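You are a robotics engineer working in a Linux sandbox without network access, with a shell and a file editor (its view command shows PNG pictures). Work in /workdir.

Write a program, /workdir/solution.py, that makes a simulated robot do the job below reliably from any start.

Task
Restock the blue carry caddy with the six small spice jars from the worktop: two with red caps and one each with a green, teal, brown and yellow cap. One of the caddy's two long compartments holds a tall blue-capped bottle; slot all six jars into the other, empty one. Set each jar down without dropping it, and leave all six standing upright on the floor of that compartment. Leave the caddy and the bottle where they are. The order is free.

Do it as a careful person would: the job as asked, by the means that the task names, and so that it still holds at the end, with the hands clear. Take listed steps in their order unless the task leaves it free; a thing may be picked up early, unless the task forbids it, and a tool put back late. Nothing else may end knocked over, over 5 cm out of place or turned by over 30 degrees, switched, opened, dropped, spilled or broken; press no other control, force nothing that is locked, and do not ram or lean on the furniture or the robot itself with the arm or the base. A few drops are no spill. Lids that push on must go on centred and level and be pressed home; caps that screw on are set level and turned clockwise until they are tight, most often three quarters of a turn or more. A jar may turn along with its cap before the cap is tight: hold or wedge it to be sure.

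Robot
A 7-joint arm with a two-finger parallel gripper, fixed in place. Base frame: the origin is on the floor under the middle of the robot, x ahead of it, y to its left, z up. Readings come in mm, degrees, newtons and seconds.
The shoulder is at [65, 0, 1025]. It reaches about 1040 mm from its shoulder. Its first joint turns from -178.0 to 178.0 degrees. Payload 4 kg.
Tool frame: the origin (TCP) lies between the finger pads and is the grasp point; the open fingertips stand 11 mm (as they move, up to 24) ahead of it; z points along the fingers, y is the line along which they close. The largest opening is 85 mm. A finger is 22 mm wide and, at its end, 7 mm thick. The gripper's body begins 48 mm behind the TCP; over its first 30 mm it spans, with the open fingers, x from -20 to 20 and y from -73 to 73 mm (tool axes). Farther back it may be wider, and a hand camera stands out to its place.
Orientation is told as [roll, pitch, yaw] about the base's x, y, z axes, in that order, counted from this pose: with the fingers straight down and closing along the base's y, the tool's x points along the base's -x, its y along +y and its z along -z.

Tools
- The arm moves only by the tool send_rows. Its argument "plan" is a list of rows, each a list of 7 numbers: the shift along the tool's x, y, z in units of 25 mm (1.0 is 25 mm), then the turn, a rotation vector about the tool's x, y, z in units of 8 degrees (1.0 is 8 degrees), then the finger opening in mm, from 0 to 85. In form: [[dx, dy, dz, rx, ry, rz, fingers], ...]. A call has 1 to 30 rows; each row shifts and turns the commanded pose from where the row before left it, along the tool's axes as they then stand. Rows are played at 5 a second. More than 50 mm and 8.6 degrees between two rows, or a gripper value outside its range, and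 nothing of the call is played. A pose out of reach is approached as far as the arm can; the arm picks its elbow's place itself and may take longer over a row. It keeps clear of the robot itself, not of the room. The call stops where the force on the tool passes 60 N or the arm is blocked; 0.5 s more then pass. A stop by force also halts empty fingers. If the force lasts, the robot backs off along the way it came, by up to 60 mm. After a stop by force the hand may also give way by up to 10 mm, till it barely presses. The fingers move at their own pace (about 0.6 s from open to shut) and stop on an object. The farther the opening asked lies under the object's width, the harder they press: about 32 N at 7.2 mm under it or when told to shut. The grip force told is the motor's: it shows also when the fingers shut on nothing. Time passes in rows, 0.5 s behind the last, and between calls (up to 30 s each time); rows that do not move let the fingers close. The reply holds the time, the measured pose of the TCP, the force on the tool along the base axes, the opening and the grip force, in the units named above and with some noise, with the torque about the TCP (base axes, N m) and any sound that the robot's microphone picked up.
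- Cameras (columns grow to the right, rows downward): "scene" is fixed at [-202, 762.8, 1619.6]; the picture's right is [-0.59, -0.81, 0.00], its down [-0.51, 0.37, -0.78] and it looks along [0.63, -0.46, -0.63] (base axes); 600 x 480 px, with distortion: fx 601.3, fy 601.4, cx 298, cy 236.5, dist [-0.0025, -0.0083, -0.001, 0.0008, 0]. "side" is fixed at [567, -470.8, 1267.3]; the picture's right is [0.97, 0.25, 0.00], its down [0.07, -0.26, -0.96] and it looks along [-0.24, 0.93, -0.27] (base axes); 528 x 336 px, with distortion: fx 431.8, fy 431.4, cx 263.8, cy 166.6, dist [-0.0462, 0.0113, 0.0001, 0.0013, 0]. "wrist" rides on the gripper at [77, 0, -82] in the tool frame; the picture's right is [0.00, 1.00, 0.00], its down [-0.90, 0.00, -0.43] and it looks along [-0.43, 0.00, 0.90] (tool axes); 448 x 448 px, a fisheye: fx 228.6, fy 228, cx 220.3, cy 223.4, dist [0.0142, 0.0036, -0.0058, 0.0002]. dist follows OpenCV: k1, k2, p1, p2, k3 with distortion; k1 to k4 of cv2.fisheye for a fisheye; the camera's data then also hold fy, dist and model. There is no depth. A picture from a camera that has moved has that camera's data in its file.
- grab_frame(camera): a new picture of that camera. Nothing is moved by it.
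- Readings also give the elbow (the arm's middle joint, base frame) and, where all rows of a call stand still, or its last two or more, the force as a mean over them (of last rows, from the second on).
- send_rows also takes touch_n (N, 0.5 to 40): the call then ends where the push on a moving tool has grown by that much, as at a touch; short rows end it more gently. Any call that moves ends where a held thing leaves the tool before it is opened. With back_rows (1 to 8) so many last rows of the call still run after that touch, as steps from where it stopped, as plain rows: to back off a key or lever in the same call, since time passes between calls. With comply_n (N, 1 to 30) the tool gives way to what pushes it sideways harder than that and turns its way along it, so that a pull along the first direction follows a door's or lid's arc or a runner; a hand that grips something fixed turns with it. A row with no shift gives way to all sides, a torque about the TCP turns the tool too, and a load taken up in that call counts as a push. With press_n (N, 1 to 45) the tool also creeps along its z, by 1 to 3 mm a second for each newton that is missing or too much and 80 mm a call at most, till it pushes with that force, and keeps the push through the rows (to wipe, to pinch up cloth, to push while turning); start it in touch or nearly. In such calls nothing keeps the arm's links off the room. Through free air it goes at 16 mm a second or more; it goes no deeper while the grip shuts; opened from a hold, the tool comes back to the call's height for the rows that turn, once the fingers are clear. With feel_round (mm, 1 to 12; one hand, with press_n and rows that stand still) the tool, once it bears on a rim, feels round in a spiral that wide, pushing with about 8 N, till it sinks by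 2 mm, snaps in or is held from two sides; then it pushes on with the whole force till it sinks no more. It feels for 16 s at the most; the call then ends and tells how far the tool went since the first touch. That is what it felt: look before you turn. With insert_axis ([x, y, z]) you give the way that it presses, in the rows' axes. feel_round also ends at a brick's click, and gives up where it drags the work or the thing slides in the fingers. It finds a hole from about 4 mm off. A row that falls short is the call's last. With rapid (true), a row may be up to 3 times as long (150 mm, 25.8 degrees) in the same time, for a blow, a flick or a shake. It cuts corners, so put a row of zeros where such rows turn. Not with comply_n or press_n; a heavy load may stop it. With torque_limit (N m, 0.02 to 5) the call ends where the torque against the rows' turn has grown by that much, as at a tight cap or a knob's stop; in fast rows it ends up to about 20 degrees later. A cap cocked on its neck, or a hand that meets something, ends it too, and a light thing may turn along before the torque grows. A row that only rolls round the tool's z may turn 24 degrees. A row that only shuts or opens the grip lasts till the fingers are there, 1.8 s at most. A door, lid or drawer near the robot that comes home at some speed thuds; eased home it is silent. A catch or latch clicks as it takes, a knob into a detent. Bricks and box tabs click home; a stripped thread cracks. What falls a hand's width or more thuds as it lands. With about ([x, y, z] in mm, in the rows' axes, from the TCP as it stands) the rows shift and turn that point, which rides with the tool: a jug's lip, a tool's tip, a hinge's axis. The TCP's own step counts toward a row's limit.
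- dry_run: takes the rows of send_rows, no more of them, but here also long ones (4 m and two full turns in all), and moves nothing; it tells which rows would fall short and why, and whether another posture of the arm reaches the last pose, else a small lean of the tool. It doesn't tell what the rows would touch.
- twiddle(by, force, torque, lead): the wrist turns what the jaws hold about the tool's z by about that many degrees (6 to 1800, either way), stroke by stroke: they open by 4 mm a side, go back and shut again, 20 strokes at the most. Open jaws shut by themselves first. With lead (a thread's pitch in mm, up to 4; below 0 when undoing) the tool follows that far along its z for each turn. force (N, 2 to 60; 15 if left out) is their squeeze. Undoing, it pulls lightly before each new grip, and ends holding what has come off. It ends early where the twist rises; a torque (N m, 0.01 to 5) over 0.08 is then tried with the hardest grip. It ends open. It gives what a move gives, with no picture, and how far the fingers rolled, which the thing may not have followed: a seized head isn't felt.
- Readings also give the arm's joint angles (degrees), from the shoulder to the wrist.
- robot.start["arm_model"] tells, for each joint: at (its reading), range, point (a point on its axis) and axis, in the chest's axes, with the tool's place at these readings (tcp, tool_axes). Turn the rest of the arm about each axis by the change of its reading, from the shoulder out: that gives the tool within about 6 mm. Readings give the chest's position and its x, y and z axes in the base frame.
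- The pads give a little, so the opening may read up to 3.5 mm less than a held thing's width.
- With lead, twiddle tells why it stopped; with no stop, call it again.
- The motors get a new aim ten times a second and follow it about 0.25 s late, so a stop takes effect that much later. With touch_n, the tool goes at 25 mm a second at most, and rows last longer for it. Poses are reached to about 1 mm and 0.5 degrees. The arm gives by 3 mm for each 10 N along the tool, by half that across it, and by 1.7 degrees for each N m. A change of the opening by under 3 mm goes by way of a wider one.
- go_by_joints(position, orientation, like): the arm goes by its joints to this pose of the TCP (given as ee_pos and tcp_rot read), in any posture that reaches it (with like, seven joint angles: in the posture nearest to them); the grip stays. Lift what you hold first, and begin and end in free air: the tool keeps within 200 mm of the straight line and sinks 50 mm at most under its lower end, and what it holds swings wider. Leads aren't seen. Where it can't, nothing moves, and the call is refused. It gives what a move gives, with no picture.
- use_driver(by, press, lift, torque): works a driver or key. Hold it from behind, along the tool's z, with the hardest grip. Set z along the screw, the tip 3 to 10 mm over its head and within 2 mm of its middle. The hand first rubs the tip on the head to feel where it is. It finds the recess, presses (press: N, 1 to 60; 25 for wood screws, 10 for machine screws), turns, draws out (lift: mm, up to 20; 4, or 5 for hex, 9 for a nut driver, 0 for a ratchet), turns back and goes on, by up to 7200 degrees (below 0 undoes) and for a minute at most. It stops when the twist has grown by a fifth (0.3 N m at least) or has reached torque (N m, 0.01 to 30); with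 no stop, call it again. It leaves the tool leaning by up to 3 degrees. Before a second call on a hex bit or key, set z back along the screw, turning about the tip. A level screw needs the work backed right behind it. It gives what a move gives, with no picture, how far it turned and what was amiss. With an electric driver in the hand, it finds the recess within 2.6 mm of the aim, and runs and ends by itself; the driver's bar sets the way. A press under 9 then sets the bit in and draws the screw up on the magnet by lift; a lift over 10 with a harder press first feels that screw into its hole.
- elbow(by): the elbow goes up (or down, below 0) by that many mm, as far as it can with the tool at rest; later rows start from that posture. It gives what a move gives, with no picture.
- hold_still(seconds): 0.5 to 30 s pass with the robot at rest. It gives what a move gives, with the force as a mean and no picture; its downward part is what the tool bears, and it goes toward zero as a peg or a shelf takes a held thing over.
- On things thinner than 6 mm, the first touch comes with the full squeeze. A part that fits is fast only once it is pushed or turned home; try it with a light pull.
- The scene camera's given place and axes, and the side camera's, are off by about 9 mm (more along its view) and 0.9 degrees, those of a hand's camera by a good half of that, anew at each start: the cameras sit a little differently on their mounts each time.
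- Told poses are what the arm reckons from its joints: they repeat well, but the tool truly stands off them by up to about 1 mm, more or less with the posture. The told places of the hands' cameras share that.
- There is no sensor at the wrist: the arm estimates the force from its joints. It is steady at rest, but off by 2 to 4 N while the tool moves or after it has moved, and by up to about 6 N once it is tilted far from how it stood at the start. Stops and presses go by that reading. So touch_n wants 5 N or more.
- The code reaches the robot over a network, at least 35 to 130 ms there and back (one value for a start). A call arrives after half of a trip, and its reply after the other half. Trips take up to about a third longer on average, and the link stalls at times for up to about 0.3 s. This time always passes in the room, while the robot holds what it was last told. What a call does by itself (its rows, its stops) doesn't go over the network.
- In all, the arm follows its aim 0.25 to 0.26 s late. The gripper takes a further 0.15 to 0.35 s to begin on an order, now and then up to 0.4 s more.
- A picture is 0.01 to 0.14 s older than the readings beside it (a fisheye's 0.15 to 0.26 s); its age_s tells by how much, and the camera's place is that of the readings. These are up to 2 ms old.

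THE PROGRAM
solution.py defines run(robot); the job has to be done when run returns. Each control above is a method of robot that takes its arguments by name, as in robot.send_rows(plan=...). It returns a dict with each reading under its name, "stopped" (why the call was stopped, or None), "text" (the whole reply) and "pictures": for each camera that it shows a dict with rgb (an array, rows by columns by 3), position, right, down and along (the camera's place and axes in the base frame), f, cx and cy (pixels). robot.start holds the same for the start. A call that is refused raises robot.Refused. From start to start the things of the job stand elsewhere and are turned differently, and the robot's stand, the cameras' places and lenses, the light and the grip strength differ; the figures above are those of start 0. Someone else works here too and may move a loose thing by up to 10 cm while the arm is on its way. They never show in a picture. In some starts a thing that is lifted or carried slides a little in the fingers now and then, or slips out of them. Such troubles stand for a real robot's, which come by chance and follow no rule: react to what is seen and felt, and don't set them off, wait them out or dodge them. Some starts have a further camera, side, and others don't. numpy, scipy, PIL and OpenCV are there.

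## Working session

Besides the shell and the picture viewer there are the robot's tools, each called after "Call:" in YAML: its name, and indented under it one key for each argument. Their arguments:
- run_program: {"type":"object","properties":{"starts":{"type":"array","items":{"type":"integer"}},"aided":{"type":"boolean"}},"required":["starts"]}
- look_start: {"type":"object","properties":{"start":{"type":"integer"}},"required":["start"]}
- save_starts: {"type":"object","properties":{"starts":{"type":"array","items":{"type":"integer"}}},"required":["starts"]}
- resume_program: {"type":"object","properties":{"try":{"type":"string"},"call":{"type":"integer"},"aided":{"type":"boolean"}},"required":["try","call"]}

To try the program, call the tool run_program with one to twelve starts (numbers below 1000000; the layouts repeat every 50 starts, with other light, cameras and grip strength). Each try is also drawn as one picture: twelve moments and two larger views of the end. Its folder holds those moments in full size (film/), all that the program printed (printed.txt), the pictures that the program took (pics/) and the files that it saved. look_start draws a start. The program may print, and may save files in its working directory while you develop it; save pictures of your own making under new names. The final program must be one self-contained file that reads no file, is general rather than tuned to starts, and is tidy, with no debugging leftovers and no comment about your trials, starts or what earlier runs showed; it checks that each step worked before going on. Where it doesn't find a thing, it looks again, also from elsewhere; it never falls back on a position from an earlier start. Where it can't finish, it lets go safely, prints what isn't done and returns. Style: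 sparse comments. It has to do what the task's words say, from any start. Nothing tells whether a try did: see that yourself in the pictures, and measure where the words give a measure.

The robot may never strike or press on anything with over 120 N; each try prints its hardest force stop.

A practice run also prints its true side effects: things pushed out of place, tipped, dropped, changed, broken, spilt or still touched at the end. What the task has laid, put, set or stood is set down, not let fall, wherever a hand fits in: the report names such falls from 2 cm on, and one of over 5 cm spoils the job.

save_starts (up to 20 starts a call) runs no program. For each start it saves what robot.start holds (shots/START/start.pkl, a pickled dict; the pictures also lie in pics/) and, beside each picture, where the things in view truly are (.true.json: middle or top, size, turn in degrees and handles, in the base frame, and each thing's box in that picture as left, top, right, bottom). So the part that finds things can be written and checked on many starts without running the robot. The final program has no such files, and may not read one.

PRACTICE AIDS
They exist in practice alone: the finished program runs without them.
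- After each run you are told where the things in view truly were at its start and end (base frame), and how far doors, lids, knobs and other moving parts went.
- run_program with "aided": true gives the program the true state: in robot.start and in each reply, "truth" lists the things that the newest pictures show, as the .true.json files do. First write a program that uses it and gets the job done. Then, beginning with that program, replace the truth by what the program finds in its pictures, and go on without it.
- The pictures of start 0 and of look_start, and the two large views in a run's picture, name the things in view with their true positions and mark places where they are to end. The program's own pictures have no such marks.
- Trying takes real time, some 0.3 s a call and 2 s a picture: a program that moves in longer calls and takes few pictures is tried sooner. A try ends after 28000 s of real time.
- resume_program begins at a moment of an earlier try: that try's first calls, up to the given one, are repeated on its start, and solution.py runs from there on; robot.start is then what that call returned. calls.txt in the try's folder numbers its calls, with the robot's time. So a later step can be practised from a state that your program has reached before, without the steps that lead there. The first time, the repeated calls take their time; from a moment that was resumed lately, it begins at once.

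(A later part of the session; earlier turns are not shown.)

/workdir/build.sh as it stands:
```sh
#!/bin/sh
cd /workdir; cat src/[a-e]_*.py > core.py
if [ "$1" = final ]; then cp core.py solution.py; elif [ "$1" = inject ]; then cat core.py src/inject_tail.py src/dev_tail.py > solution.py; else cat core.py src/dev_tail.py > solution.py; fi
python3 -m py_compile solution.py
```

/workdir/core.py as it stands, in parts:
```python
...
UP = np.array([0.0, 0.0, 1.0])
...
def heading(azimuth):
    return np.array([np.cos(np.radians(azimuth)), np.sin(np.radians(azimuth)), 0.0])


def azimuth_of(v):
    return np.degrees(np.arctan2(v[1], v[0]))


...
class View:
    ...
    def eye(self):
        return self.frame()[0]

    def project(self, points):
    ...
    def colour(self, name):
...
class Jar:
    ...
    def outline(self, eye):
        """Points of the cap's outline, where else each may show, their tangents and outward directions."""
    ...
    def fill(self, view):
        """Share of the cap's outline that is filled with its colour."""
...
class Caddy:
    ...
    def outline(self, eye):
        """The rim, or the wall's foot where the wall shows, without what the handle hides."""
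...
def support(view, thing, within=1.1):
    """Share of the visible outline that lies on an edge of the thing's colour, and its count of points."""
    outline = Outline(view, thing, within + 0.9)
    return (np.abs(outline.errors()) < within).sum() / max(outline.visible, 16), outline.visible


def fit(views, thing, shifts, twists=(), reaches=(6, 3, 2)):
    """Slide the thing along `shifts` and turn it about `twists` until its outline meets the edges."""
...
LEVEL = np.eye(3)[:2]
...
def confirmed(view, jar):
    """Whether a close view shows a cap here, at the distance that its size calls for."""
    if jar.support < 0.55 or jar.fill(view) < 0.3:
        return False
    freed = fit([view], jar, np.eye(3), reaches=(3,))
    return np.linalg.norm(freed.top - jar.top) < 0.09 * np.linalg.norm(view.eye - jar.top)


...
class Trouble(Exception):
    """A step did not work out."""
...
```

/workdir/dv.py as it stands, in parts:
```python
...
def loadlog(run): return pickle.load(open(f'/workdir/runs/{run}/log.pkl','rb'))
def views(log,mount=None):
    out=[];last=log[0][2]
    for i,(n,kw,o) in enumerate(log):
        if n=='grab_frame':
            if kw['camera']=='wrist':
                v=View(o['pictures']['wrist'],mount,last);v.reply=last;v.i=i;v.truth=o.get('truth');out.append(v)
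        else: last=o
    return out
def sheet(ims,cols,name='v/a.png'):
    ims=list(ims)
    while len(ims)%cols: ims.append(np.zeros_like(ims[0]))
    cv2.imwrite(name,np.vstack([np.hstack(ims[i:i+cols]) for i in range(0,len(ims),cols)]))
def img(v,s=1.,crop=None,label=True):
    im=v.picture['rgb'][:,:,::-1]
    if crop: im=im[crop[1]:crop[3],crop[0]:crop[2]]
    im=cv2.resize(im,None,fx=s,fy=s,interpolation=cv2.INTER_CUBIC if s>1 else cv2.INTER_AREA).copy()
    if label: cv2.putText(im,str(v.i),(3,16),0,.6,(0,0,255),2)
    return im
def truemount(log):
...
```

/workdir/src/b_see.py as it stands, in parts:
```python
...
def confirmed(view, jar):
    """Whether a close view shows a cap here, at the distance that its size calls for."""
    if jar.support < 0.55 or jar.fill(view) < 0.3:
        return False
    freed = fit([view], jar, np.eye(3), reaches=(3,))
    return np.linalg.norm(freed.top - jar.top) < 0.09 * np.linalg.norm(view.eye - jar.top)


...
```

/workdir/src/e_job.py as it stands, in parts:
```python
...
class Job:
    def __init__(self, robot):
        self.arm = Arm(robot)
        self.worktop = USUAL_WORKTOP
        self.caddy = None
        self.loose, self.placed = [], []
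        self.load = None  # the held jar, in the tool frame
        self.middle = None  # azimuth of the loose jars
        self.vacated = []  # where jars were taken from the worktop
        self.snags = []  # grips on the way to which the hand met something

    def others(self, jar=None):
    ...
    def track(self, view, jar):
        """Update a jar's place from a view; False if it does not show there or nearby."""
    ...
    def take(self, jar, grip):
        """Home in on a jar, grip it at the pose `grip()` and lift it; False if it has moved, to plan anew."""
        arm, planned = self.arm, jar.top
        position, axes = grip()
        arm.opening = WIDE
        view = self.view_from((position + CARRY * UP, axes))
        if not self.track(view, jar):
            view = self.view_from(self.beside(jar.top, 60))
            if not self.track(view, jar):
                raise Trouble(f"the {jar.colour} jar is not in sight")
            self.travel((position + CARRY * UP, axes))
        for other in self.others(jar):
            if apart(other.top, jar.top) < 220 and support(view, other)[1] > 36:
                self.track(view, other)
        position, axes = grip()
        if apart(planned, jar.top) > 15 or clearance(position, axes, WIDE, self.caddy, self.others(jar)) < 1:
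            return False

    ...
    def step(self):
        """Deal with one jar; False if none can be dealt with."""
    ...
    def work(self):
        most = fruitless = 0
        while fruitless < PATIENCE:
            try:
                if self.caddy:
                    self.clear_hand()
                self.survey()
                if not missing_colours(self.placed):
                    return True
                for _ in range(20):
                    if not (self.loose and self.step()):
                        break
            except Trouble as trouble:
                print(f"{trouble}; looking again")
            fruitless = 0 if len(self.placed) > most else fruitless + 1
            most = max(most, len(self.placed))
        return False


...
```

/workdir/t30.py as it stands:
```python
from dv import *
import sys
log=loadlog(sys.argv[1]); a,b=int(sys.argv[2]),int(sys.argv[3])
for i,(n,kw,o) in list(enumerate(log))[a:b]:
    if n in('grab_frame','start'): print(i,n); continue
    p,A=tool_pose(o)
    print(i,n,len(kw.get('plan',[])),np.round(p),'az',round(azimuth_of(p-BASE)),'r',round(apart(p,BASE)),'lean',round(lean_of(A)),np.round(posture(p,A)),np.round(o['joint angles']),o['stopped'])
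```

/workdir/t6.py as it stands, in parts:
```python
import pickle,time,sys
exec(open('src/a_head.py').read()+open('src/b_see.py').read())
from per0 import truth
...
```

View /workdir/runs/025_start157/film.png

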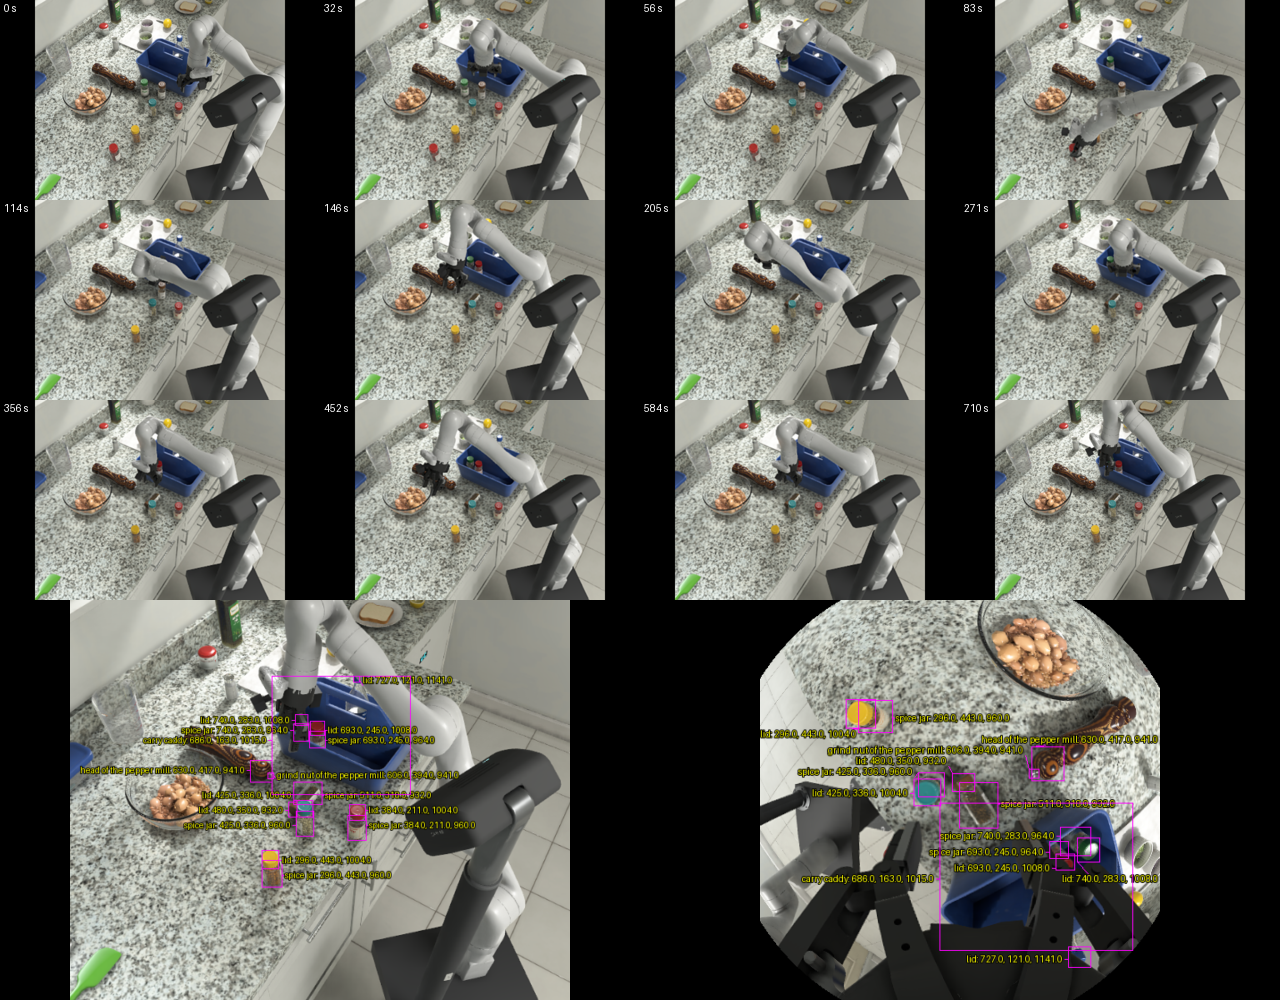

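```bash
cd /workdir && cat > t60.py <<'EOF'
from dv import *
log=loadlog('025_start157')
m,js,c=truemount(log)
V=views(log,m)
ims=[]
for i in (104,106):
    v=[v for v in V if v.i>=i][0]
    jar=Jar('brown',np.array([475,357,931.2]),heading(134))
    print(i,'initial',support(v,jar),jar.fill(v))
    for reaches in ((12,6,3,2),(6,3,2),(3,2)):
        f=fit([v],jar,LEVEL,UP,reaches)
        freed=fit([v],f,np.eye(3),reaches=(3,))
        print(i,reaches,f.top.round(1),round(azimuth_of(f.axis)),round(f.support,2),round(f.fill(v),2),np.linalg.norm(freed.top-f.top)/np.linalg.norm(v.eye-f.top),confirmed(v,f))
    px=v.project(jar.top); x,y=int(px[0]),int(px[1])
    crop=(max(x-60,0),max(y-60,0),max(x-60,0)+120,max(y-60,0)+120)
    im=img(v,4,crop)
    ims.append(im.copy())
    for p in v.project(jar.outline(v.eye)[0]):
        cv2.circle(im,(int((p[0]-crop[0]+.5)*4),int((p[1]-crop[1]+.5)*4)),1,(0,255,0),-1)
    ims.append(im)
    mk=(v.colour('brown')*255).astype(np.uint8)[crop[1]:crop[3],crop[0]:crop[2]]
    ims.append(cv2.cvtColor(cv2.resize(mk,None,fx=4,fy=4),cv2.COLOR_GRAY2BGR))
sheet(ims,3)
EOF
python3 t60.py
```

```text
104 initial (np.float64(0.5892857142857143), 56) 0.8765117
104 (12, 6, 3, 2) [475.1 355.3 931.2] 140 0.38 0.91 0.11550576675516211 False
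104 (6, 3, 2) [474.9 357.1 931.2] 131 0.59 0.86 0.12395825713417283 False
104 (3, 2) [474.9 356.6 931.2] 135 0.46 0.89 0.1463229151724143 False
106 initial (np.float64(0.5892857142857143), 56) 0.9307676
106 (12, 6, 3, 2) [473.7 356.1 931.2] 135 0.54 0.91 0.16570668719050236 False
106 (6, 3, 2) [473.7 356.1 931.2] 135 0.52 0.92 0.16767324456322016 False
106 (3, 2) [473.8 356.3 931.2] 134 0.54 0.91 0.15844084388313165 False
```

View /workdir/v/a.png

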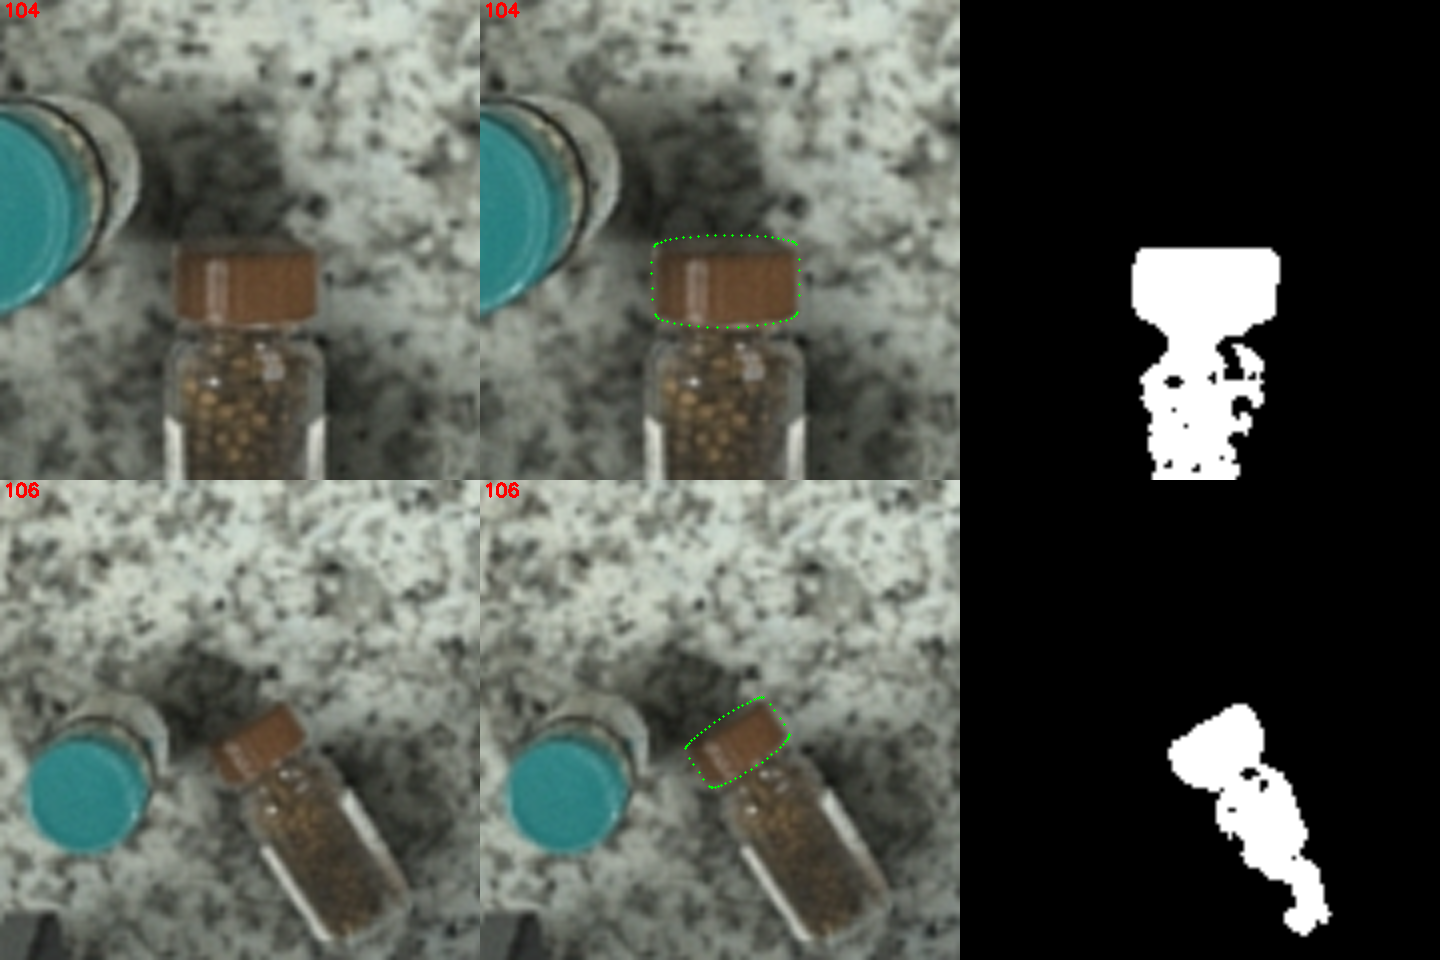

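```bash
cd /workdir && python3 - <<'EOF'
import re
p='src/b_see.py'; s=open(p).read()
old='''    """Whether a close view shows a cap here, at the distance that its size calls for."""
    if jar.support < 0.55 or jar.fill(view) < 0.3:
'''
new='''    """Whether a close view shows a cap here; a standing jar's must have the size that its distance calls for."""
    if not jar.standing:
        return jar.support > 0.3 and jar.fill(view) > 0.6
    if jar.support < 0.55 or jar.fill(view) < 0.3:
'''
assert old in s; open(p,'w').write(s.replace(old,new))
p='src/e_job.py'; s=open(p).read()
old='''            if not self.track(view, jar):
                raise Trouble(f"the {jar.colour} jar is not in sight")
'''
new='''            if not self.track(view, jar):
                self.snags.append((position, axes))
                raise Trouble(f"the {jar.colour} jar is not in sight")
'''
assert old in s; s=s.replace(old,new)
old='''        self.snags = []  # grips on the way to which the hand met something
'''
new='''        self.snags = []  # grips that did not work out
'''
assert old in s; s=s.replace(old,new)
old='''                for _ in range(20):
                    if not (self.loose and self.step()):
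                        break
'''
new='''                for _ in range(20):
                    if not (self.loose and self.step()):
                        self.snags.clear()
                        break
'''
assert old in s; s=s.replace(old,new)
open(p,'w').write(s)
EOF
./build.sh inject
```

```text
(no output)
```

Call:
run_program:
  starts: [157,211,223,228,236,255,270,281]
  aided: true

```text
start 157: the program ran to its end; ended at 438 s after 201 calls; force stops 0; side effects: none; picture: runs/026_start157/film.png
truly, at the start (base frame, mm): spice jar middle [384.0, 211.0, 960.0], turned -132.0 degrees; spice jar middle [577.0, 348.0, 960.0], turned -103.0 degrees; spice jar middle [433.0, 333.0, 960.0], turned 115.0 degrees; spice jar middle [537.0, 261.0, 960.0], turned -179.0 degrees; spice jar middle [296.0, 443.0, 960.0], turned 97.0 degrees; spice jar middle [221.0, 551.0, 960.0], turned 39.0 degrees; lid middle [384.0, 211.0, 1004.0], turned -132.0 degrees; lid middle [433.0, 333.0, 1004.0], turned 114.0 degrees; lid middle [537.0, 261.0, 1004.0], turned -179.0 degrees; lid middle [296.0, 443.0, 1004.0], turned 97.0 degrees; lid middle [577.0, 348.0, 1004.0], turned -103.0 degrees; lid middle [727.0, 121.0, 1141.0], turned -45.0 degrees; carry caddy middle [686.0, 163.0, 1015.0], turned 45.0 degrees; grind nut of the pepper mill middle [606.0, 394.0, 941.0], turned to 135.0 degrees (shut 0.0, open 270.0); vinegar bottle middle [727.0, 121.0, 1030.0], turned -45.0 degrees; lid middle [221.0, 551.0, 1004.0], turned 39.0 degrees
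truly, at the end (base frame, mm): spice jar middle [544.0, 129.0, 964.0], turned -150.0 degrees; spice jar middle [740.0, 283.0, 964.0], turned -145.0 degrees; spice jar middle [598.0, 181.0, 964.0], turned -6.0 degrees; spice jar middle [662.0, 189.0, 964.0], turned -30.0 degrees; spice jar middle [599.0, 128.0, 964.0], turned -64.0 degrees; spice jar middle [693.0, 245.0, 964.0], turned -36.0 degrees; lid middle [727.0, 121.0, 1141.0], turned -45.0 degrees; lid middle [662.0, 189.0, 1008.0], turned -30.0 degrees; lid middle [599.0, 128.0, 1008.0], turned -64.0 degrees; lid middle [598.0, 181.0, 1008.0], turned -6.0 degrees; vinegar bottle middle [727.0, 121.0, 1030.0], turned -45.0 degrees; lid middle [693.0, 245.0, 1008.0], turned -36.0 degrees; lid middle [544.0, 129.0, 1008.0], turned -150.0 degrees; carry caddy middle [686.0, 163.0, 1015.0], turned 45.0 degrees; lid middle [740.0, 283.0, 1008.0], turned -145.0 degrees; grind nut of the pepper mill middle [606.0, 394.0, 941.0], turned to 135.0 degrees (shut 0.0, open 270.0)
truly, parts that move: grind nut of the pepper mill turns from 0 (shut) to 270 (open) degrees: 135 at the start, 135 to 135 on the way, 135 at the end; head of the pepper mill turns from 0 (shut) to 360 (open) degrees: -0 at the start, -0 to -0 on the way, -0 at the end; base unit drawer slides from 0 (shut) to 475 (open) mm: 0 at the start, 0 to 0 on the way, 0 at the end
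  survey @ 19 -0.3 placed 0 [] 6
INJECT {1: 'topple', 2: 'drop_swing', 4: 'caddy'}
the brown jar has slipped out; looking again
  survey @ 103 -0.3 placed 2 [('brown', [493, 338, 931], 128)] 4
  survey @ 202 -0.3 placed 6 [] 0
All six jars stand in the caddy.

start 211: the program ran to its end; ended at 292 s after 135 calls; force stops 0; side effects: spice tipped; spice was dropped, not set down; picture: runs/026_start211/film.png
truly, at the start (base frame, mm): spice jar middle [218.0, 307.0, 960.0], turned -132.0 degrees; caddy top [538.0, 240.0, 914.0], turned 45.0 degrees; spice jar middle [408.0, 427.0, 960.0], turned -3.0 degrees; spice jar middle [244.0, 513.0, 960.0], turned 160.0 degrees; spice jar middle [293.0, 565.0, 960.0], turned 25.0 degrees; spice jar middle [264.0, 356.0, 960.0], turned 162.0 degrees; spice jar middle [168.0, 608.0, 960.0], turned -159.0 degrees; lid middle [621.0, 157.0, 1141.0], turned -45.0 degrees; lid middle [218.0, 307.0, 1004.0], turned -132.0 degrees; vinegar bottle middle [621.0, 157.0, 1030.0], turned -45.0 degrees; carry caddy middle [580.0, 198.0, 1015.0], turned 45.0 degrees; lid middle [264.0, 356.0, 1004.0], turned 162.0 degrees; lid middle [408.0, 427.0, 1004.0], turned -3.0 degrees
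truly, at the end (base frame, mm): spice jar middle [218.0, 307.0, 960.0], turned -132.0 degrees; spice jar middle [320.0, 451.0, 932.0], turned 153.0 degrees; spice jar middle [244.0, 513.0, 960.0], turned 160.0 degrees; spice jar middle [585.0, 279.0, 964.0], turned -22.0 degrees; spice jar middle [263.0, 355.0, 960.0], turned 161.0 degrees; spice jar middle [632.0, 318.0, 964.0], turned 104.0 degrees; lid middle [263.0, 355.0, 1004.0], turned 161.0 degrees; lid middle [218.0, 307.0, 1004.0], turned -132.0 degrees; lid middle [244.0, 513.0, 1004.0], turned 160.0 degrees; lid middle [340.0, 491.0, 932.0], turned 153.0 degrees; grind nut of the pepper mill middle [500.0, 429.0, 941.0], turned to 135.0 degrees (shut 0.0, open 270.0); head of the pepper mill middle [523.0, 453.0, 941.0], turned to -0.0 degrees (shut 0.0, open 360.0); lid middle [585.0, 279.0, 1008.0], turned -22.0 degrees; lid middle [632.0, 318.0, 1008.0], turned 104.0 degrees; lid middle [621.0, 157.0, 1141.0], turned -45.0 degrees; carry caddy middle [580.0, 198.0, 1015.0], turned 45.0 degrees
truly, parts that move: grind nut of the pepper mill turns from 0 (shut) to 270 (open) degrees: 135 at the start, 135 to 135 on the way, 135 at the end; head of the pepper mill turns from 0 (shut) to 360 (open) degrees: -0 at the start, -0 to -0 on the way, -0 at the end; base unit drawer slides from 0 (shut) to 475 (open) mm: 0 at the start, 0 to 0 on the way, 0 at the end
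  survey @ 18 0.5 placed 0 [] 6
INJECT {0: 'slide', 2: 'drop_swing', 6: 'topple'}
  injected slide 6.0
the green jar has slipped out; looking again
  survey @ 99 0.5 placed 2 [('green', [461, 549, 932], 93)] 4
the arm fell short; looking again
the arm fell short; looking again
there is no place to stand the jar; looking again
there is no place to stand the jar; looking again
there is no place to stand the jar; looking again
Not done: the jars with these caps are not in the caddy: red, green, teal, yellow.

start 223: the program ran to its end; ended at 409 s after 193 calls; force stops 0; side effects: none; picture: runs/026_start223/film.png
truly, at the start (base frame, mm): spice jar middle [343.0, 313.0, 960.0], turned -123.0 degrees; spice jar middle [394.0, 417.0, 960.0], turned 138.0 degrees; spice jar middle [125.0, 450.0, 960.0], turned 18.0 degrees; spice jar middle [319.0, 513.0, 960.0], turned -152.0 degrees; spice jar middle [244.0, 394.0, 960.0], turned -68.0 degrees; spice jar middle [196.0, 333.0, 960.0], turned -83.0 degrees; lid middle [343.0, 313.0, 1004.0], turned -123.0 degrees; lid middle [394.0, 417.0, 1004.0], turned 138.0 degrees; lid middle [244.0, 394.0, 1004.0], turned -68.0 degrees; lid middle [196.0, 333.0, 1004.0], turned -83.0 degrees; lid middle [319.0, 513.0, 1004.0], turned -152.0 degrees; carry caddy middle [580.0, 198.0, 1015.0], turned 45.0 degrees; head of the pepper mill middle [523.0, 453.0, 941.0], turned to -0.0 degrees (shut 0.0, open 360.0); lid middle [125.0, 450.0, 1004.0], turned 18.0 degrees; lid middle [621.0, 157.0, 1141.0], turned -45.0 degrees; vinegar bottle middle [621.0, 157.0, 1030.0], turned -45.0 degrees
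truly, at the end (base frame, mm): spice jar middle [491.0, 216.0, 964.0], turned -13.0 degrees; spice jar middle [586.0, 280.0, 964.0], turned 54.0 degrees; spice jar middle [554.0, 224.0, 964.0], turned -167.0 degrees; spice jar middle [633.0, 320.0, 964.0], turned 128.0 degrees; spice jar middle [493.0, 163.0, 964.0], turned 113.0 degrees; spice jar middle [438.0, 165.0, 964.0], turned -135.0 degrees; lid middle [621.0, 157.0, 1141.0], turned -45.0 degrees; lid middle [554.0, 224.0, 1008.0], turned -167.0 degrees; lid middle [493.0, 163.0, 1008.0], turned 113.0 degrees; lid middle [491.0, 216.0, 1008.0], turned -13.0 degrees; vinegar bottle middle [621.0, 157.0, 1030.0], turned -45.0 degrees; lid middle [586.0, 280.0, 1008.0], turned 54.0 degrees; lid middle [438.0, 165.0, 1008.0], turned -135.0 degrees; carry caddy middle [580.0, 198.0, 1015.0], turned 45.0 degrees; lid middle [633.0, 320.0, 1008.0], turned 128.0 degrees; grind nut of the pepper mill middle [500.0, 429.0, 941.0], turned to 135.0 degrees (shut 0.0, open 270.0)
truly, parts that move: head of the pepper mill turns from 0 (shut) to 360 (open) degrees: -0 at the start, -0 to -0 on the way, -0 at the end; grind nut of the pepper mill turns from 0 (shut) to 270 (open) degrees: 135 at the start, 135 to 135 on the way, 135 at the end; base unit drawer slides from 0 (shut) to 475 (open) mm: 0 at the start, 0 to 0 on the way, 0 at the end; second top base unit drawer slides from 0 (shut) to 475 (open) mm: 0 at the start, 0 to 0 on the way, 0 at the end
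  survey @ 19 -0.7 placed 0 [] 6
INJECT {0: 'slide', 4: 'topple', 5: 'drop_lift'}
  injected slide 8.0
the red jar has slipped out; looking again
  survey @ 139 -0.7 placed 4 [('red', [295, 364, 931], 133)] 2
  survey @ 194 -0.7 placed 6 [] 0
All six jars stand in the caddy.

start 228: the program ran to its end; ended at 456 s after 212 calls; force stops 0; side effects: none; picture: runs/026_start228/film.png
truly, at the start (base frame, mm): spice jar middle [348.0, 202.0, 960.0], turned -12.0 degrees; caddy top [574.0, 204.0, 914.0], turned 45.0 degrees; spice jar middle [397.0, 334.0, 960.0], turned 60.0 degrees; spice jar middle [176.0, 581.0, 960.0], turned -103.0 degrees; spice jar middle [337.0, 429.0, 960.0], turned 92.0 degrees; spice jar middle [220.0, 441.0, 960.0], turned -33.0 degrees; spice jar middle [440.0, 387.0, 960.0], turned 50.0 degrees; lid middle [220.0, 441.0, 1004.0], turned -33.0 degrees; lid middle [176.0, 581.0, 1004.0], turned -103.0 degrees; lid middle [337.0, 429.0, 1004.0], turned 92.0 degrees; lid middle [348.0, 202.0, 1004.0], turned -12.0 degrees; lid middle [397.0, 334.0, 1004.0], turned 60.0 degrees; lid middle [440.0, 387.0, 1004.0], turned 50.0 degrees
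truly, at the end (base frame, mm): spice jar middle [474.0, 130.0, 964.0], turned 36.0 degrees; caddy top [574.0, 204.0, 914.0], turned 45.0 degrees; spice jar middle [526.0, 126.0, 964.0], turned -89.0 degrees; spice jar middle [667.0, 282.0, 964.0], turned 166.0 degrees; spice jar middle [589.0, 189.0, 964.0], turned -43.0 degrees; spice jar middle [523.0, 184.0, 964.0], turned -7.0 degrees; spice jar middle [620.0, 245.0, 964.0], turned -25.0 degrees; lid middle [657.0, 122.0, 1141.0], turned -45.0 degrees; lid middle [589.0, 189.0, 1008.0], turned -43.0 degrees; lid middle [526.0, 126.0, 1008.0], turned -89.0 degrees; lid middle [523.0, 184.0, 1008.0], turned -7.0 degrees; vinegar bottle middle [657.0, 122.0, 1030.0], turned -45.0 degrees; lid middle [620.0, 245.0, 1008.0], turned -25.0 degrees; lid middle [474.0, 130.0, 1008.0], turned 36.0 degrees; carry caddy middle [615.0, 163.0, 1015.0], turned 45.0 degrees; lid middle [667.0, 282.0, 1008.0], turned 166.0 degrees
truly, parts that move: grind nut of the pepper mill turns from 0 (shut) to 270 (open) degrees: 135 at the start, 135 to 135 on the way, 135 at the end; head of the pepper mill turns from 0 (shut) to 360 (open) degrees: -0 at the start, -0 to -0 on the way, -0 at the end; base unit drawer slides from 0 (shut) to 475 (open) mm: 0 at the start, 0 to 0 on the way, 0 at the end
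  survey @ 19 -0.3 placed 0 [] 6
INJECT {1: 'caddy', 5: 'topple', 6: 'drop_swing'}
the red jar has slipped out; looking again
  survey @ 161 -0.3 placed 5 [('red', [387, 146, 931], -53)] 1
  survey @ 213 -0.3 placed 6 [] 0
All six jars stand in the caddy.

start 236: the program ran to its end; ended at 730 s after 355 calls; force stops 0; side effects: spice tipped; spice was dropped, not set down; picture: runs/026_start236/film.png
truly, at the start (base frame, mm): spice jar middle [298.0, 320.0, 960.0], turned -125.0 degrees; caddy top [609.0, 240.0, 914.0], turned 45.0 degrees; spice jar middle [399.0, 393.0, 960.0], turned -85.0 degrees; spice jar middle [219.0, 393.0, 960.0], turned -160.0 degrees; spice jar middle [447.0, 448.0, 960.0], turned 82.0 degrees; spice jar middle [356.0, 247.0, 960.0], turned -15.0 degrees; spice jar middle [336.0, 558.0, 960.0], turned -13.0 degrees; lid middle [219.0, 393.0, 1004.0], turned -160.0 degrees; lid middle [298.0, 320.0, 1004.0], turned -125.0 degrees; lid middle [356.0, 247.0, 1004.0], turned -15.0 degrees; lid middle [399.0, 393.0, 1004.0], turned -85.0 degrees; lid middle [447.0, 448.0, 1004.0], turned 82.0 degrees; lid middle [336.0, 558.0, 1004.0], turned -13.0 degrees; grind nut of the pepper mill middle [571.0, 430.0, 941.0], turned to 135.0 degrees (shut 0.0, open 270.0)
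truly, at the end (base frame, mm): spice jar middle [-155.0, 304.0, 22.0], turned -117.0 degrees; caddy top [609.0, 240.0, 914.0], turned 45.0 degrees; spice jar middle [624.0, 226.0, 964.0], turned 143.0 degrees; spice jar middle [562.0, 165.0, 964.0], turned 9.0 degrees; spice jar middle [657.0, 280.0, 964.0], turned 28.0 degrees; spice jar middle [561.0, 219.0, 964.0], turned 43.0 degrees; spice jar middle [703.0, 319.0, 964.0], turned -88.0 degrees; lid middle [692.0, 157.0, 1141.0], turned -45.0 degrees; lid middle [657.0, 280.0, 1008.0], turned 28.0 degrees; lid middle [624.0, 226.0, 1008.0], turned 143.0 degrees; lid middle [561.0, 219.0, 1008.0], turned 43.0 degrees; lid middle [703.0, 319.0, 1008.0], turned -88.0 degrees; lid middle [562.0, 165.0, 1008.0], turned 9.0 degrees; carry caddy middle [650.0, 198.0, 1015.0], turned 45.0 degrees; vinegar bottle middle [692.0, 157.0, 1030.0], turned -45.0 degrees; grind nut of the pepper mill middle [571.0, 430.0, 941.0], turned to 135.0 degrees (shut 0.0, open 270.0)
truly, parts that move: grind nut of the pepper mill turns from 0 (shut) to 270 (open) degrees: 135 at the start, 135 to 135 on the way, 135 at the end; head of the pepper mill turns from 0 (shut) to 360 (open) degrees: -0 at the start, -0 to -0 on the way, -0 at the end; base unit drawer slides from 0 (shut) to 475 (open) mm: 0 at the start, 0 to 0 on the way, -0 at the end
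  survey @ 19 0.4 placed 0 [] 6
INJECT {1: 'slide', 3: 'topple', 6: 'drop_lift'}
  injected slide 14.1
the teal jar has slipped out; looking again
  survey @ 118 0.4 placed 3 [('teal', [292, 420, 932], 25)] 3
the red jar has slipped out; looking again
  survey @ 192 0.4 placed 4 [] 1
  survey @ 243 0.4 placed 5 [] 0
  survey @ 272 0.4 placed 5 [] 0
  survey @ 301 0.4 placed 5 [] 0
  survey @ 326 0.4 placed 5 [] 0
  survey @ 355 0.4 placed 5 [] 0
Not done: the jars with these caps are not in the caddy: red.

start 255: the program ran to its end; ended at 275 s after 138 calls; force stops 0; side effects: none; picture: runs/026_start255/film.png
truly, at the start (base frame, mm): spice jar middle [411.0, 273.0, 960.0], turned 165.0 degrees; spice jar middle [450.0, 359.0, 960.0], turned -109.0 degrees; spice jar middle [280.0, 622.0, 960.0], turned 129.0 degrees; spice jar middle [307.0, 498.0, 960.0], turned -10.0 degrees; spice jar middle [46.0, 556.0, 960.0], turned -88.0 degrees; spice jar middle [182.0, 563.0, 960.0], turned 85.0 degrees; lid middle [411.0, 273.0, 1004.0], turned 165.0 degrees; lid middle [307.0, 498.0, 1004.0], turned -10.0 degrees; lid middle [450.0, 359.0, 1004.0], turned -109.0 degrees; lid middle [182.0, 563.0, 1004.0], turned 85.0 degrees; lid middle [46.0, 556.0, 1004.0], turned -88.0 degrees; lid middle [280.0, 622.0, 1004.0], turned 129.0 degrees; grind nut of the pepper mill middle [535.0, 465.0, 941.0], turned to 135.0 degrees (shut 0.0, open 270.0); lid middle [656.0, 192.0, 1141.0], turned -45.0 degrees; carry caddy middle [615.0, 234.0, 1015.0], turned 45.0 degrees
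truly, at the end (base frame, mm): spice jar middle [475.0, 199.0, 964.0], turned -12.0 degrees; spice jar middle [526.0, 254.0, 964.0], turned -101.0 degrees; spice jar middle [669.0, 354.0, 964.0], turned 51.0 degrees; spice jar middle [529.0, 198.0, 964.0], turned -148.0 degrees; spice jar middle [591.0, 261.0, 964.0], turned 116.0 degrees; spice jar middle [622.0, 314.0, 964.0], turned 6.0 degrees; lid middle [656.0, 192.0, 1141.0], turned -45.0 degrees; lid middle [591.0, 261.0, 1008.0], turned 116.0 degrees; lid middle [529.0, 198.0, 1008.0], turned -148.0 degrees; lid middle [526.0, 254.0, 1008.0], turned -101.0 degrees; vinegar bottle middle [656.0, 192.0, 1030.0], turned -45.0 degrees; lid middle [622.0, 314.0, 1008.0], turned 6.0 degrees; lid middle [475.0, 199.0, 1008.0], turned -12.0 degrees; carry caddy middle [615.0, 234.0, 1015.0], turned 45.0 degrees; lid middle [669.0, 354.0, 1008.0], turned 51.0 degrees; grind nut of the pepper mill middle [535.0, 465.0, 941.0], turned to 135.0 degrees (shut 0.0, open 270.0)
truly, parts that move: grind nut of the pepper mill turns from 0 (shut) to 270 (open) degrees: 135 at the start, 135 to 135 on the way, 135 at the end; head of the pepper mill turns from 0 (shut) to 360 (open) degrees: -0 at the start, -0 to -0 on the way, -0 at the end; base unit drawer slides from 0 (shut) to 475 (open) mm: 0 at the start, 0 to 0 on the way, 0 at the end
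  survey @ 19 -0.3 placed 0 [] 6
INJECT {0: 'topple', 5: 'slide', 6: 'drop_swing'}
  injected slide 7.7
  survey @ 139 -0.3 placed 6 [] 0
All six jars stand in the caddy.

start 270: the program ran to its end; ended at 262 s after 135 calls; force stops 0; side effects: none; picture: runs/026_start270/film.png
truly, at the start (base frame, mm): spice jar middle [460.0, 418.0, 960.0], turned 106.0 degrees; spice jar middle [486.0, 329.0, 960.0], turned -8.0 degrees; spice jar middle [563.0, 354.0, 960.0], turned -137.0 degrees; spice jar middle [346.0, 369.0, 960.0], turned -21.0 degrees; spice jar middle [271.0, 645.0, 960.0], turned -70.0 degrees; spice jar middle [217.0, 448.0, 960.0], turned 154.0 degrees; lid middle [217.0, 448.0, 1004.0], turned 154.0 degrees; lid middle [346.0, 369.0, 1004.0], turned -21.0 degrees; lid middle [271.0, 645.0, 1004.0], turned -70.0 degrees; lid middle [460.0, 418.0, 1004.0], turned 106.0 degrees; lid middle [486.0, 329.0, 1004.0], turned -8.0 degrees
truly, at the end (base frame, mm): spice jar middle [624.0, 226.0, 964.0], turned 0.0 degrees; spice jar middle [562.0, 164.0, 964.0], turned -50.0 degrees; spice jar middle [654.0, 280.0, 964.0], turned -109.0 degrees; spice jar middle [508.0, 164.0, 964.0], turned 67.0 degrees; spice jar middle [703.0, 319.0, 964.0], turned -153.0 degrees; spice jar middle [559.0, 219.0, 964.0], turned -178.0 degrees; lid middle [692.0, 157.0, 1141.0], turned -45.0 degrees; lid middle [624.0, 226.0, 1008.0], turned 0.0 degrees; lid middle [562.0, 164.0, 1008.0], turned -50.0 degrees; lid middle [559.0, 219.0, 1008.0], turned -178.0 degrees; vinegar bottle middle [692.0, 157.0, 1030.0], turned -45.0 degrees; lid middle [654.0, 280.0, 1008.0], turned -109.0 degrees; lid middle [508.0, 164.0, 1008.0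], turned 67.0 degrees; carry caddy middle [650.0, 198.0, 1015.0], turned 45.0 degrees; lid middle [703.0, 319.0, 1008.0], turned -153.0 degrees; grind nut of the pepper mill middle [571.0, 430.0, 941.0], turned to 135.0 degrees (shut 0.0, open 270.0)
truly, parts that move: grind nut of the pepper mill turns from 0 (shut) to 270 (open) degrees: 135 at the start, 135 to 135 on the way, 135 at the end; head of the pepper mill turns from 0 (shut) to 360 (open) degrees: -0 at the start, -0 to -0 on the way, -0 at the end; base unit drawer slides from 0 (shut) to 475 (open) mm: 0 at the start, 0 to 0 on the way, 0 at the end
  survey @ 19 0.7 placed 0 [] 6
INJECT {1: 'moved', 2: 'caddy', 4: 'slide'}
  injected slide 5.9
  survey @ 136 0.7 placed 6 [] 0
All six jars stand in the caddy.

start 281: the program ran to its end; ended at 941 s after 420 calls; force stops 0; side effects: spice tipped; spice was dropped, not set down; picture: runs/026_start281/film.png
truly, at the start (base frame, mm): spice jar middle [485.0, 484.0, 960.0], turned -162.0 degrees; caddy top [680.0, 239.0, 914.0], turned 45.0 degrees; spice jar middle [570.0, 338.0, 960.0], turned -47.0 degrees; spice jar middle [305.0, 625.0, 960.0], turned -49.0 degrees; spice jar middle [429.0, 322.0, 960.0], turned -127.0 degrees; spice jar middle [231.0, 598.0, 960.0], turned -106.0 degrees; spice jar middle [431.0, 532.0, 960.0], turned -26.0 degrees; lid middle [231.0, 598.0, 1004.0], turned -106.0 degrees; lid middle [305.0, 625.0, 1004.0], turned -49.0 degrees; lid middle [429.0, 322.0, 1004.0], turned -127.0 degrees; lid middle [431.0, 532.0, 1004.0], turned -26.0 degrees
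truly, at the end (base frame, mm): spice jar middle [555.0, 526.0, 932.0], turned 167.0 degrees; spice jar middle [633.0, 163.0, 964.0], turned -110.0 degrees; spice jar middle [774.0, 319.0, 964.0], turned -79.0 degrees; spice jar middle [632.0, 218.0, 964.0], turned 92.0 degrees; spice jar middle [695.0, 225.0, 964.0], turned 147.0 degrees; spice jar middle [727.0, 279.0, 964.0], turned -23.0 degrees; lid middle [565.0, 569.0, 932.0], turned 167.0 degrees; glass mixing bowl middle [608.0, 679.0, 963.0], turned -45.0 degrees; head of the pepper mill middle [665.0, 453.0, 941.0], turned to -0.0 degrees (shut 0.0, open 360.0); pepper mill middle [765.0, 553.0, 941.0], turned -45.0 degrees; lid middle [774.0, 319.0, 1008.0], turned -79.0 degrees; lid middle [727.0, 279.0, 1008.0], turned -23.0 degrees; lid middle [632.0, 218.0, 1008.0], turned 92.0 degrees; lid middle [695.0, 225.0, 1008.0], turned 147.0 degrees; base unit drawer middle [450.0, 521.0, 780.0], slid to 0.0 (shut 0.0, open 475.0); lid middle [633.0, 163.0, 1008.0], turned -110.0 degrees
truly, parts that move: grind nut of the pepper mill turns from 0 (shut) to 270 (open) degrees: 135 at the start, 135 to 135 on the way, 135 at the end; head of the pepper mill turns from 0 (shut) to 360 (open) degrees: -0 at the start, -0 to -0 on the way, -0 at the end; base unit drawer slides from 0 (shut) to 475 (open) mm: 0 at the start, 0 to 0 on the way, 0 at the end
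  survey @ 19 -0.1 placed 0 [] 6
INJECT {0: 'slide', 1: 'drop_lift', 3: 'drop_swing'}
  injected slide 14.2
the red jar has slipped out; looking again
  survey @ 64 -0.1 placed 1 [] 5
the red jar has slipped out; looking again
  survey @ 137 -0.1 placed 2 [('red', [567, 577, 931], 76)] 4
the red jar has moved; looking again
  survey @ 233 -0.1 placed 5 [('red', [567, 578, 931], 77)] 1
the red jar has moved; looking again
  survey @ 278 -0.1 placed 5 [('red', [567, 578, 931], 77)] 1
the red jar has moved; looking again
  survey @ 323 -0.1 placed 5 [('red', [567, 578, 931], 76)] 1
the red jar has moved; looking again
  survey @ 368 -0.1 placed 5 [('red', [567, 578, 931], 76)] 1
the red jar has moved; looking again
  survey @ 413 -0.1 placed 5 [('red', [567, 578, 931], 77)] 1
the red jar has moved; looking again
Not done: the jars with these caps are not in the caddy: red.
```

```bash
cd /workdir && python3 t30.py 026_start211 98 140; cat runs/026_start211/odd.txt | cut -c1-300 | tail -12; echo; python3 t30.py 026_start281 230 245
```

```text
98 grab_frame
99 send_rows 9 [ 465.  511. 1086.] az 52 r 652 lean 15 [42. 39. 88. 46.] [ 40.  43. -19.  39.   3.  88.  40.] None
100 grab_frame
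101 send_rows 20 [463. 511. 987.] az 52 r 651 lean 15 [42. 57. 71. 48.] [ 39.  44. -17.  56.   2.  70.  43.] None
102 grab_frame
103 send_rows 2 [463. 510. 977.] az 52 r 650 lean 15 [42. 58. 69. 48.] [ 39.  44. -17.  58.   2.  69.  43.] None
104 send_rows 7 [464. 510. 942.] az 52 r 650 lean 15 [44. 62. 64. 48.] [ 38.  45. -17.  62.   2.  63.  44.] None
105 send_rows 1 [464. 510. 942.] az 52 r 650 lean 15 [44. 62. 64. 48.] [ 38.  45. -17.  62.   2.  63.  44.] None
106 send_rows 11 [ 464.  509. 1087.] az 52 r 650 lean 15 [42. 39. 89. 48.] [ 40.  43. -17.  38.   2.  88.  42.] None
107 send_rows 13 [ 397.  434. 1087.] az 52 r 549 lean 15 [ 37.  49.  98. 106.] [ 32.  40. -31.  48.   4.  97.  94.] None
108 send_rows 24 [396. 434. 973.] az 52 r 549 lean 15 [ 39.  66.  80. 106.] [ 29.  42. -31.  66.   5.  78.  96.] None
109 send_rows 22 [397. 434. 942.] az 52 r 549 lean 15 [ 40.  70.  75. 106.] [ 29.  44. -31.  69.   6.  74.  96.] stopped in row 16: the force on the tool changed by as much as was asked; the commanded pose now lies on the row's line, as far along as the tool got
110 send_rows 1 [397. 434. 942.] az 52 r 549 lean 15 [ 40.  70.  75. 106.] [ 29.  44. -31.  69.   6.  74.  96.] None
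111 send_rows 9 [ 396.  432. 1084.] az 52 r 548 lean 15 [ 36.  50.  97. 106.] [ 31.  40. -32.  49.   5.  96.  94.] None
112 send_rows 30 [ 390.  438. 1086.] az 53 r 548 lean 30 [ 34.  59.  92. -99.] [ 81.  35.  24.  60.  17.  88. -91.] None
113 grab_frame
114 send_rows 20 [391. 440. 985.] az 53 r 550 lean 30 [ 38.  72.  78. -99.] [ 81.  39.  23.  72.  16.  74. -98.] None
115 grab_frame
116 send_rows 1 [390. 440. 976.] az 53 r 549 lean 30 [  38.   73.   77. -100.] [ 82.  39.  24.  73.  16.  72. -99.] None
117 send_rows 8 [390. 440. 941.] az 53 r 550 lean 30 [  40.   75.   73. -100.] [  82.   42.   24.   76.   15.   68. -100.] None
118 send_rows 1 [390. 440. 941.] az 53 r 550 lean 30 [  40.   75.   73. -100.] [  82.   42.   24.   76.   15.   68. -100.] None
119 send_rows 11 [ 389.  440. 1086.] az 53 r 549 lean 30 [  35.   58.   93. -100.] [ 81.  36.  25.  58.  16.  89. -92.] None
120 send_rows 30 [  70.  525. 1105.] az 89 r 525 lean 14 [ 44.  32. 118. -16.] [ 84.  44.  -8.  32.   1. 118. -20.] None
121 send_rows 10 [  71.  524. 1115.] az 89 r 524 lean 13 [ 43.  32. 118. -16.] [ 86.  43.  -3.  32.  -3. 118. -18.] None
122 go_by_joints 0 [ 308.  429. 1261.] az 60 r 495 lean 14 [ 19.  45. 102.   0.] [ 60.  19.   0.  44.  -0. 102.   0.] None
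123 send_rows 1 [ 307.  429. 1261.] az 60 r 495 lean 14 [ 19.  44. 102.   0.] [ 60.  19.   0.  44.  -0. 102.   0.] None
124 send_rows 24 [ 221.  428. 1231.] az 69 r 457 lean 2 [ 26.  38. 118.  15.] [ 68.  26.  -5.  38.   3. 118.  15.] None
125 send_rows 23 [ 225.  422. 1230.] az 69 r 453 lean 2 [ 25.  40. 117.  14.] [ 67.  25.  -5.  39.   3. 117.  13.] None
126 send_rows 5 [ 225.  422. 1232.] az 69 r 453 lean 2 [ 25.  39. 118.  14.] [ 68.  25.  -2.  39.   2. 118.  14.] None
127 go_by_joints 0 [ 284.  388. 1260.] az 60 r 448 lean 2 [ 23.  37. 118.  -0.] [ 60.  23.  -0.  37.   0. 118.   0.] None
128 send_rows 1 [ 284.  388. 1260.] az 60 r 448 lean 2 [ 23.  37. 118.  -0.] [ 60.  23.  -0.  37.   0. 118.   0.] None
129 send_rows 21 [ 284.  383. 1256.] az 60 r 444 lean 2 [ 22.  39. 117.  -1.] [ 58.  23.  -3.  38.   1. 118.  -2.] None
130 send_rows 30 [ 284.  383. 1181.] az 60 r 444 lean 2 [ 18.  60. 100.  -1.] [ 57.  18.  -4.  60.   1. 100.  -2.] None
131 send_rows 30 [ 284.  382. 1106.] az 60 r 443 lean 2 [17. 76. 86. -1.] [56. 17. -5. 76.  1. 86. -2.] None
132 send_rows 30 [ 283.  382. 1034.] az 60 r 442 lean 2 [18. 87. 73. -1.] [56. 18. -5. 87.  2. 73. -3.] None
133 send_rows 30 [ 283.  380. 1016.] az 60 r 441 lean 2 [19. 90. 70. -1.] [55. 19. -6. 89.  2. 70. -3.] stopped in row 9: the force on the tool changed by as much as was asked; the commanded pose now lies on the row's line, as far along as the tool got
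134 send_rows 1 [ 283.  380. 1016.] az 60 r 441 lean 2 [19. 90. 70. -1.] [55. 19. -6. 89.  2. 70. -3.] None
135 send_rows 11 [ 283.  381. 1210.] az 60 r 441 lean 2 [ 19.  54. 106.  -1.] [ 56.  19.  -6.  54.   2. 106.  -3.] None

230 grab_frame
231 send_rows 21 [ 640.  218. 1194.] az 21 r 620 lean 30 [39. 31. 99. 73.] [ -1.  41. -29.  30.  -8.  97.  59.] None
232 grab_frame
233 send_rows 14 [ 557.  538. 1087.] az 47 r 732 lean 30 [44. 42. 71. 37.] [ 32.  45. -22.  42.  -0.  70.  32.] None
234 grab_frame
235 send_rows 10 [ 470.  466. 1194.] az 49 r 620 lean 30 [ 39.  31. 100.  74.] [ 26.  41. -33.  30.  -5.  97.  58.] None
236 grab_frame
237 send_rows 10 [ 557.  538. 1085.] az 47 r 733 lean 30 [43. 42. 70. 37.] [ 32.  45. -22.  42.  -0.  69.  32.] None
238 send_rows 21 [558. 538. 985.] az 47 r 733 lean 30 [44. 59. 53. 35.] [ 31.  46. -22.  59.  -0.  51.  33.] None
239 grab_frame
240 send_rows 11 [ 558.  537. 1169.] az 47 r 732 lean 30 [48. 18. 88. 35.] [ 37.  49. -20.  17.   1.  88.  29.] None
241 send_rows 1 [ 557.  537. 1169.] az 47 r 732 lean 30 [48. 18. 88. 35.] [ 37.  49. -20.  17.   1.  88.  29.] None
242 send_rows 18 [ 645.  176. 1245.] az 17 r 611 lean 31 [ 28.  40.  89. -46.] [ 31.  28.   9.  40.  16.  89. -39.] None
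243 grab_frame
244 send_rows 15 [ 644.  174. 1246.] az 17 r 610 lean 31 [27. 42. 88. 46.] [ -2.  28. -17.  42. -12.  87.  38.] Nonecat: runs/026_start211/odd.txt: No such file or directory
```

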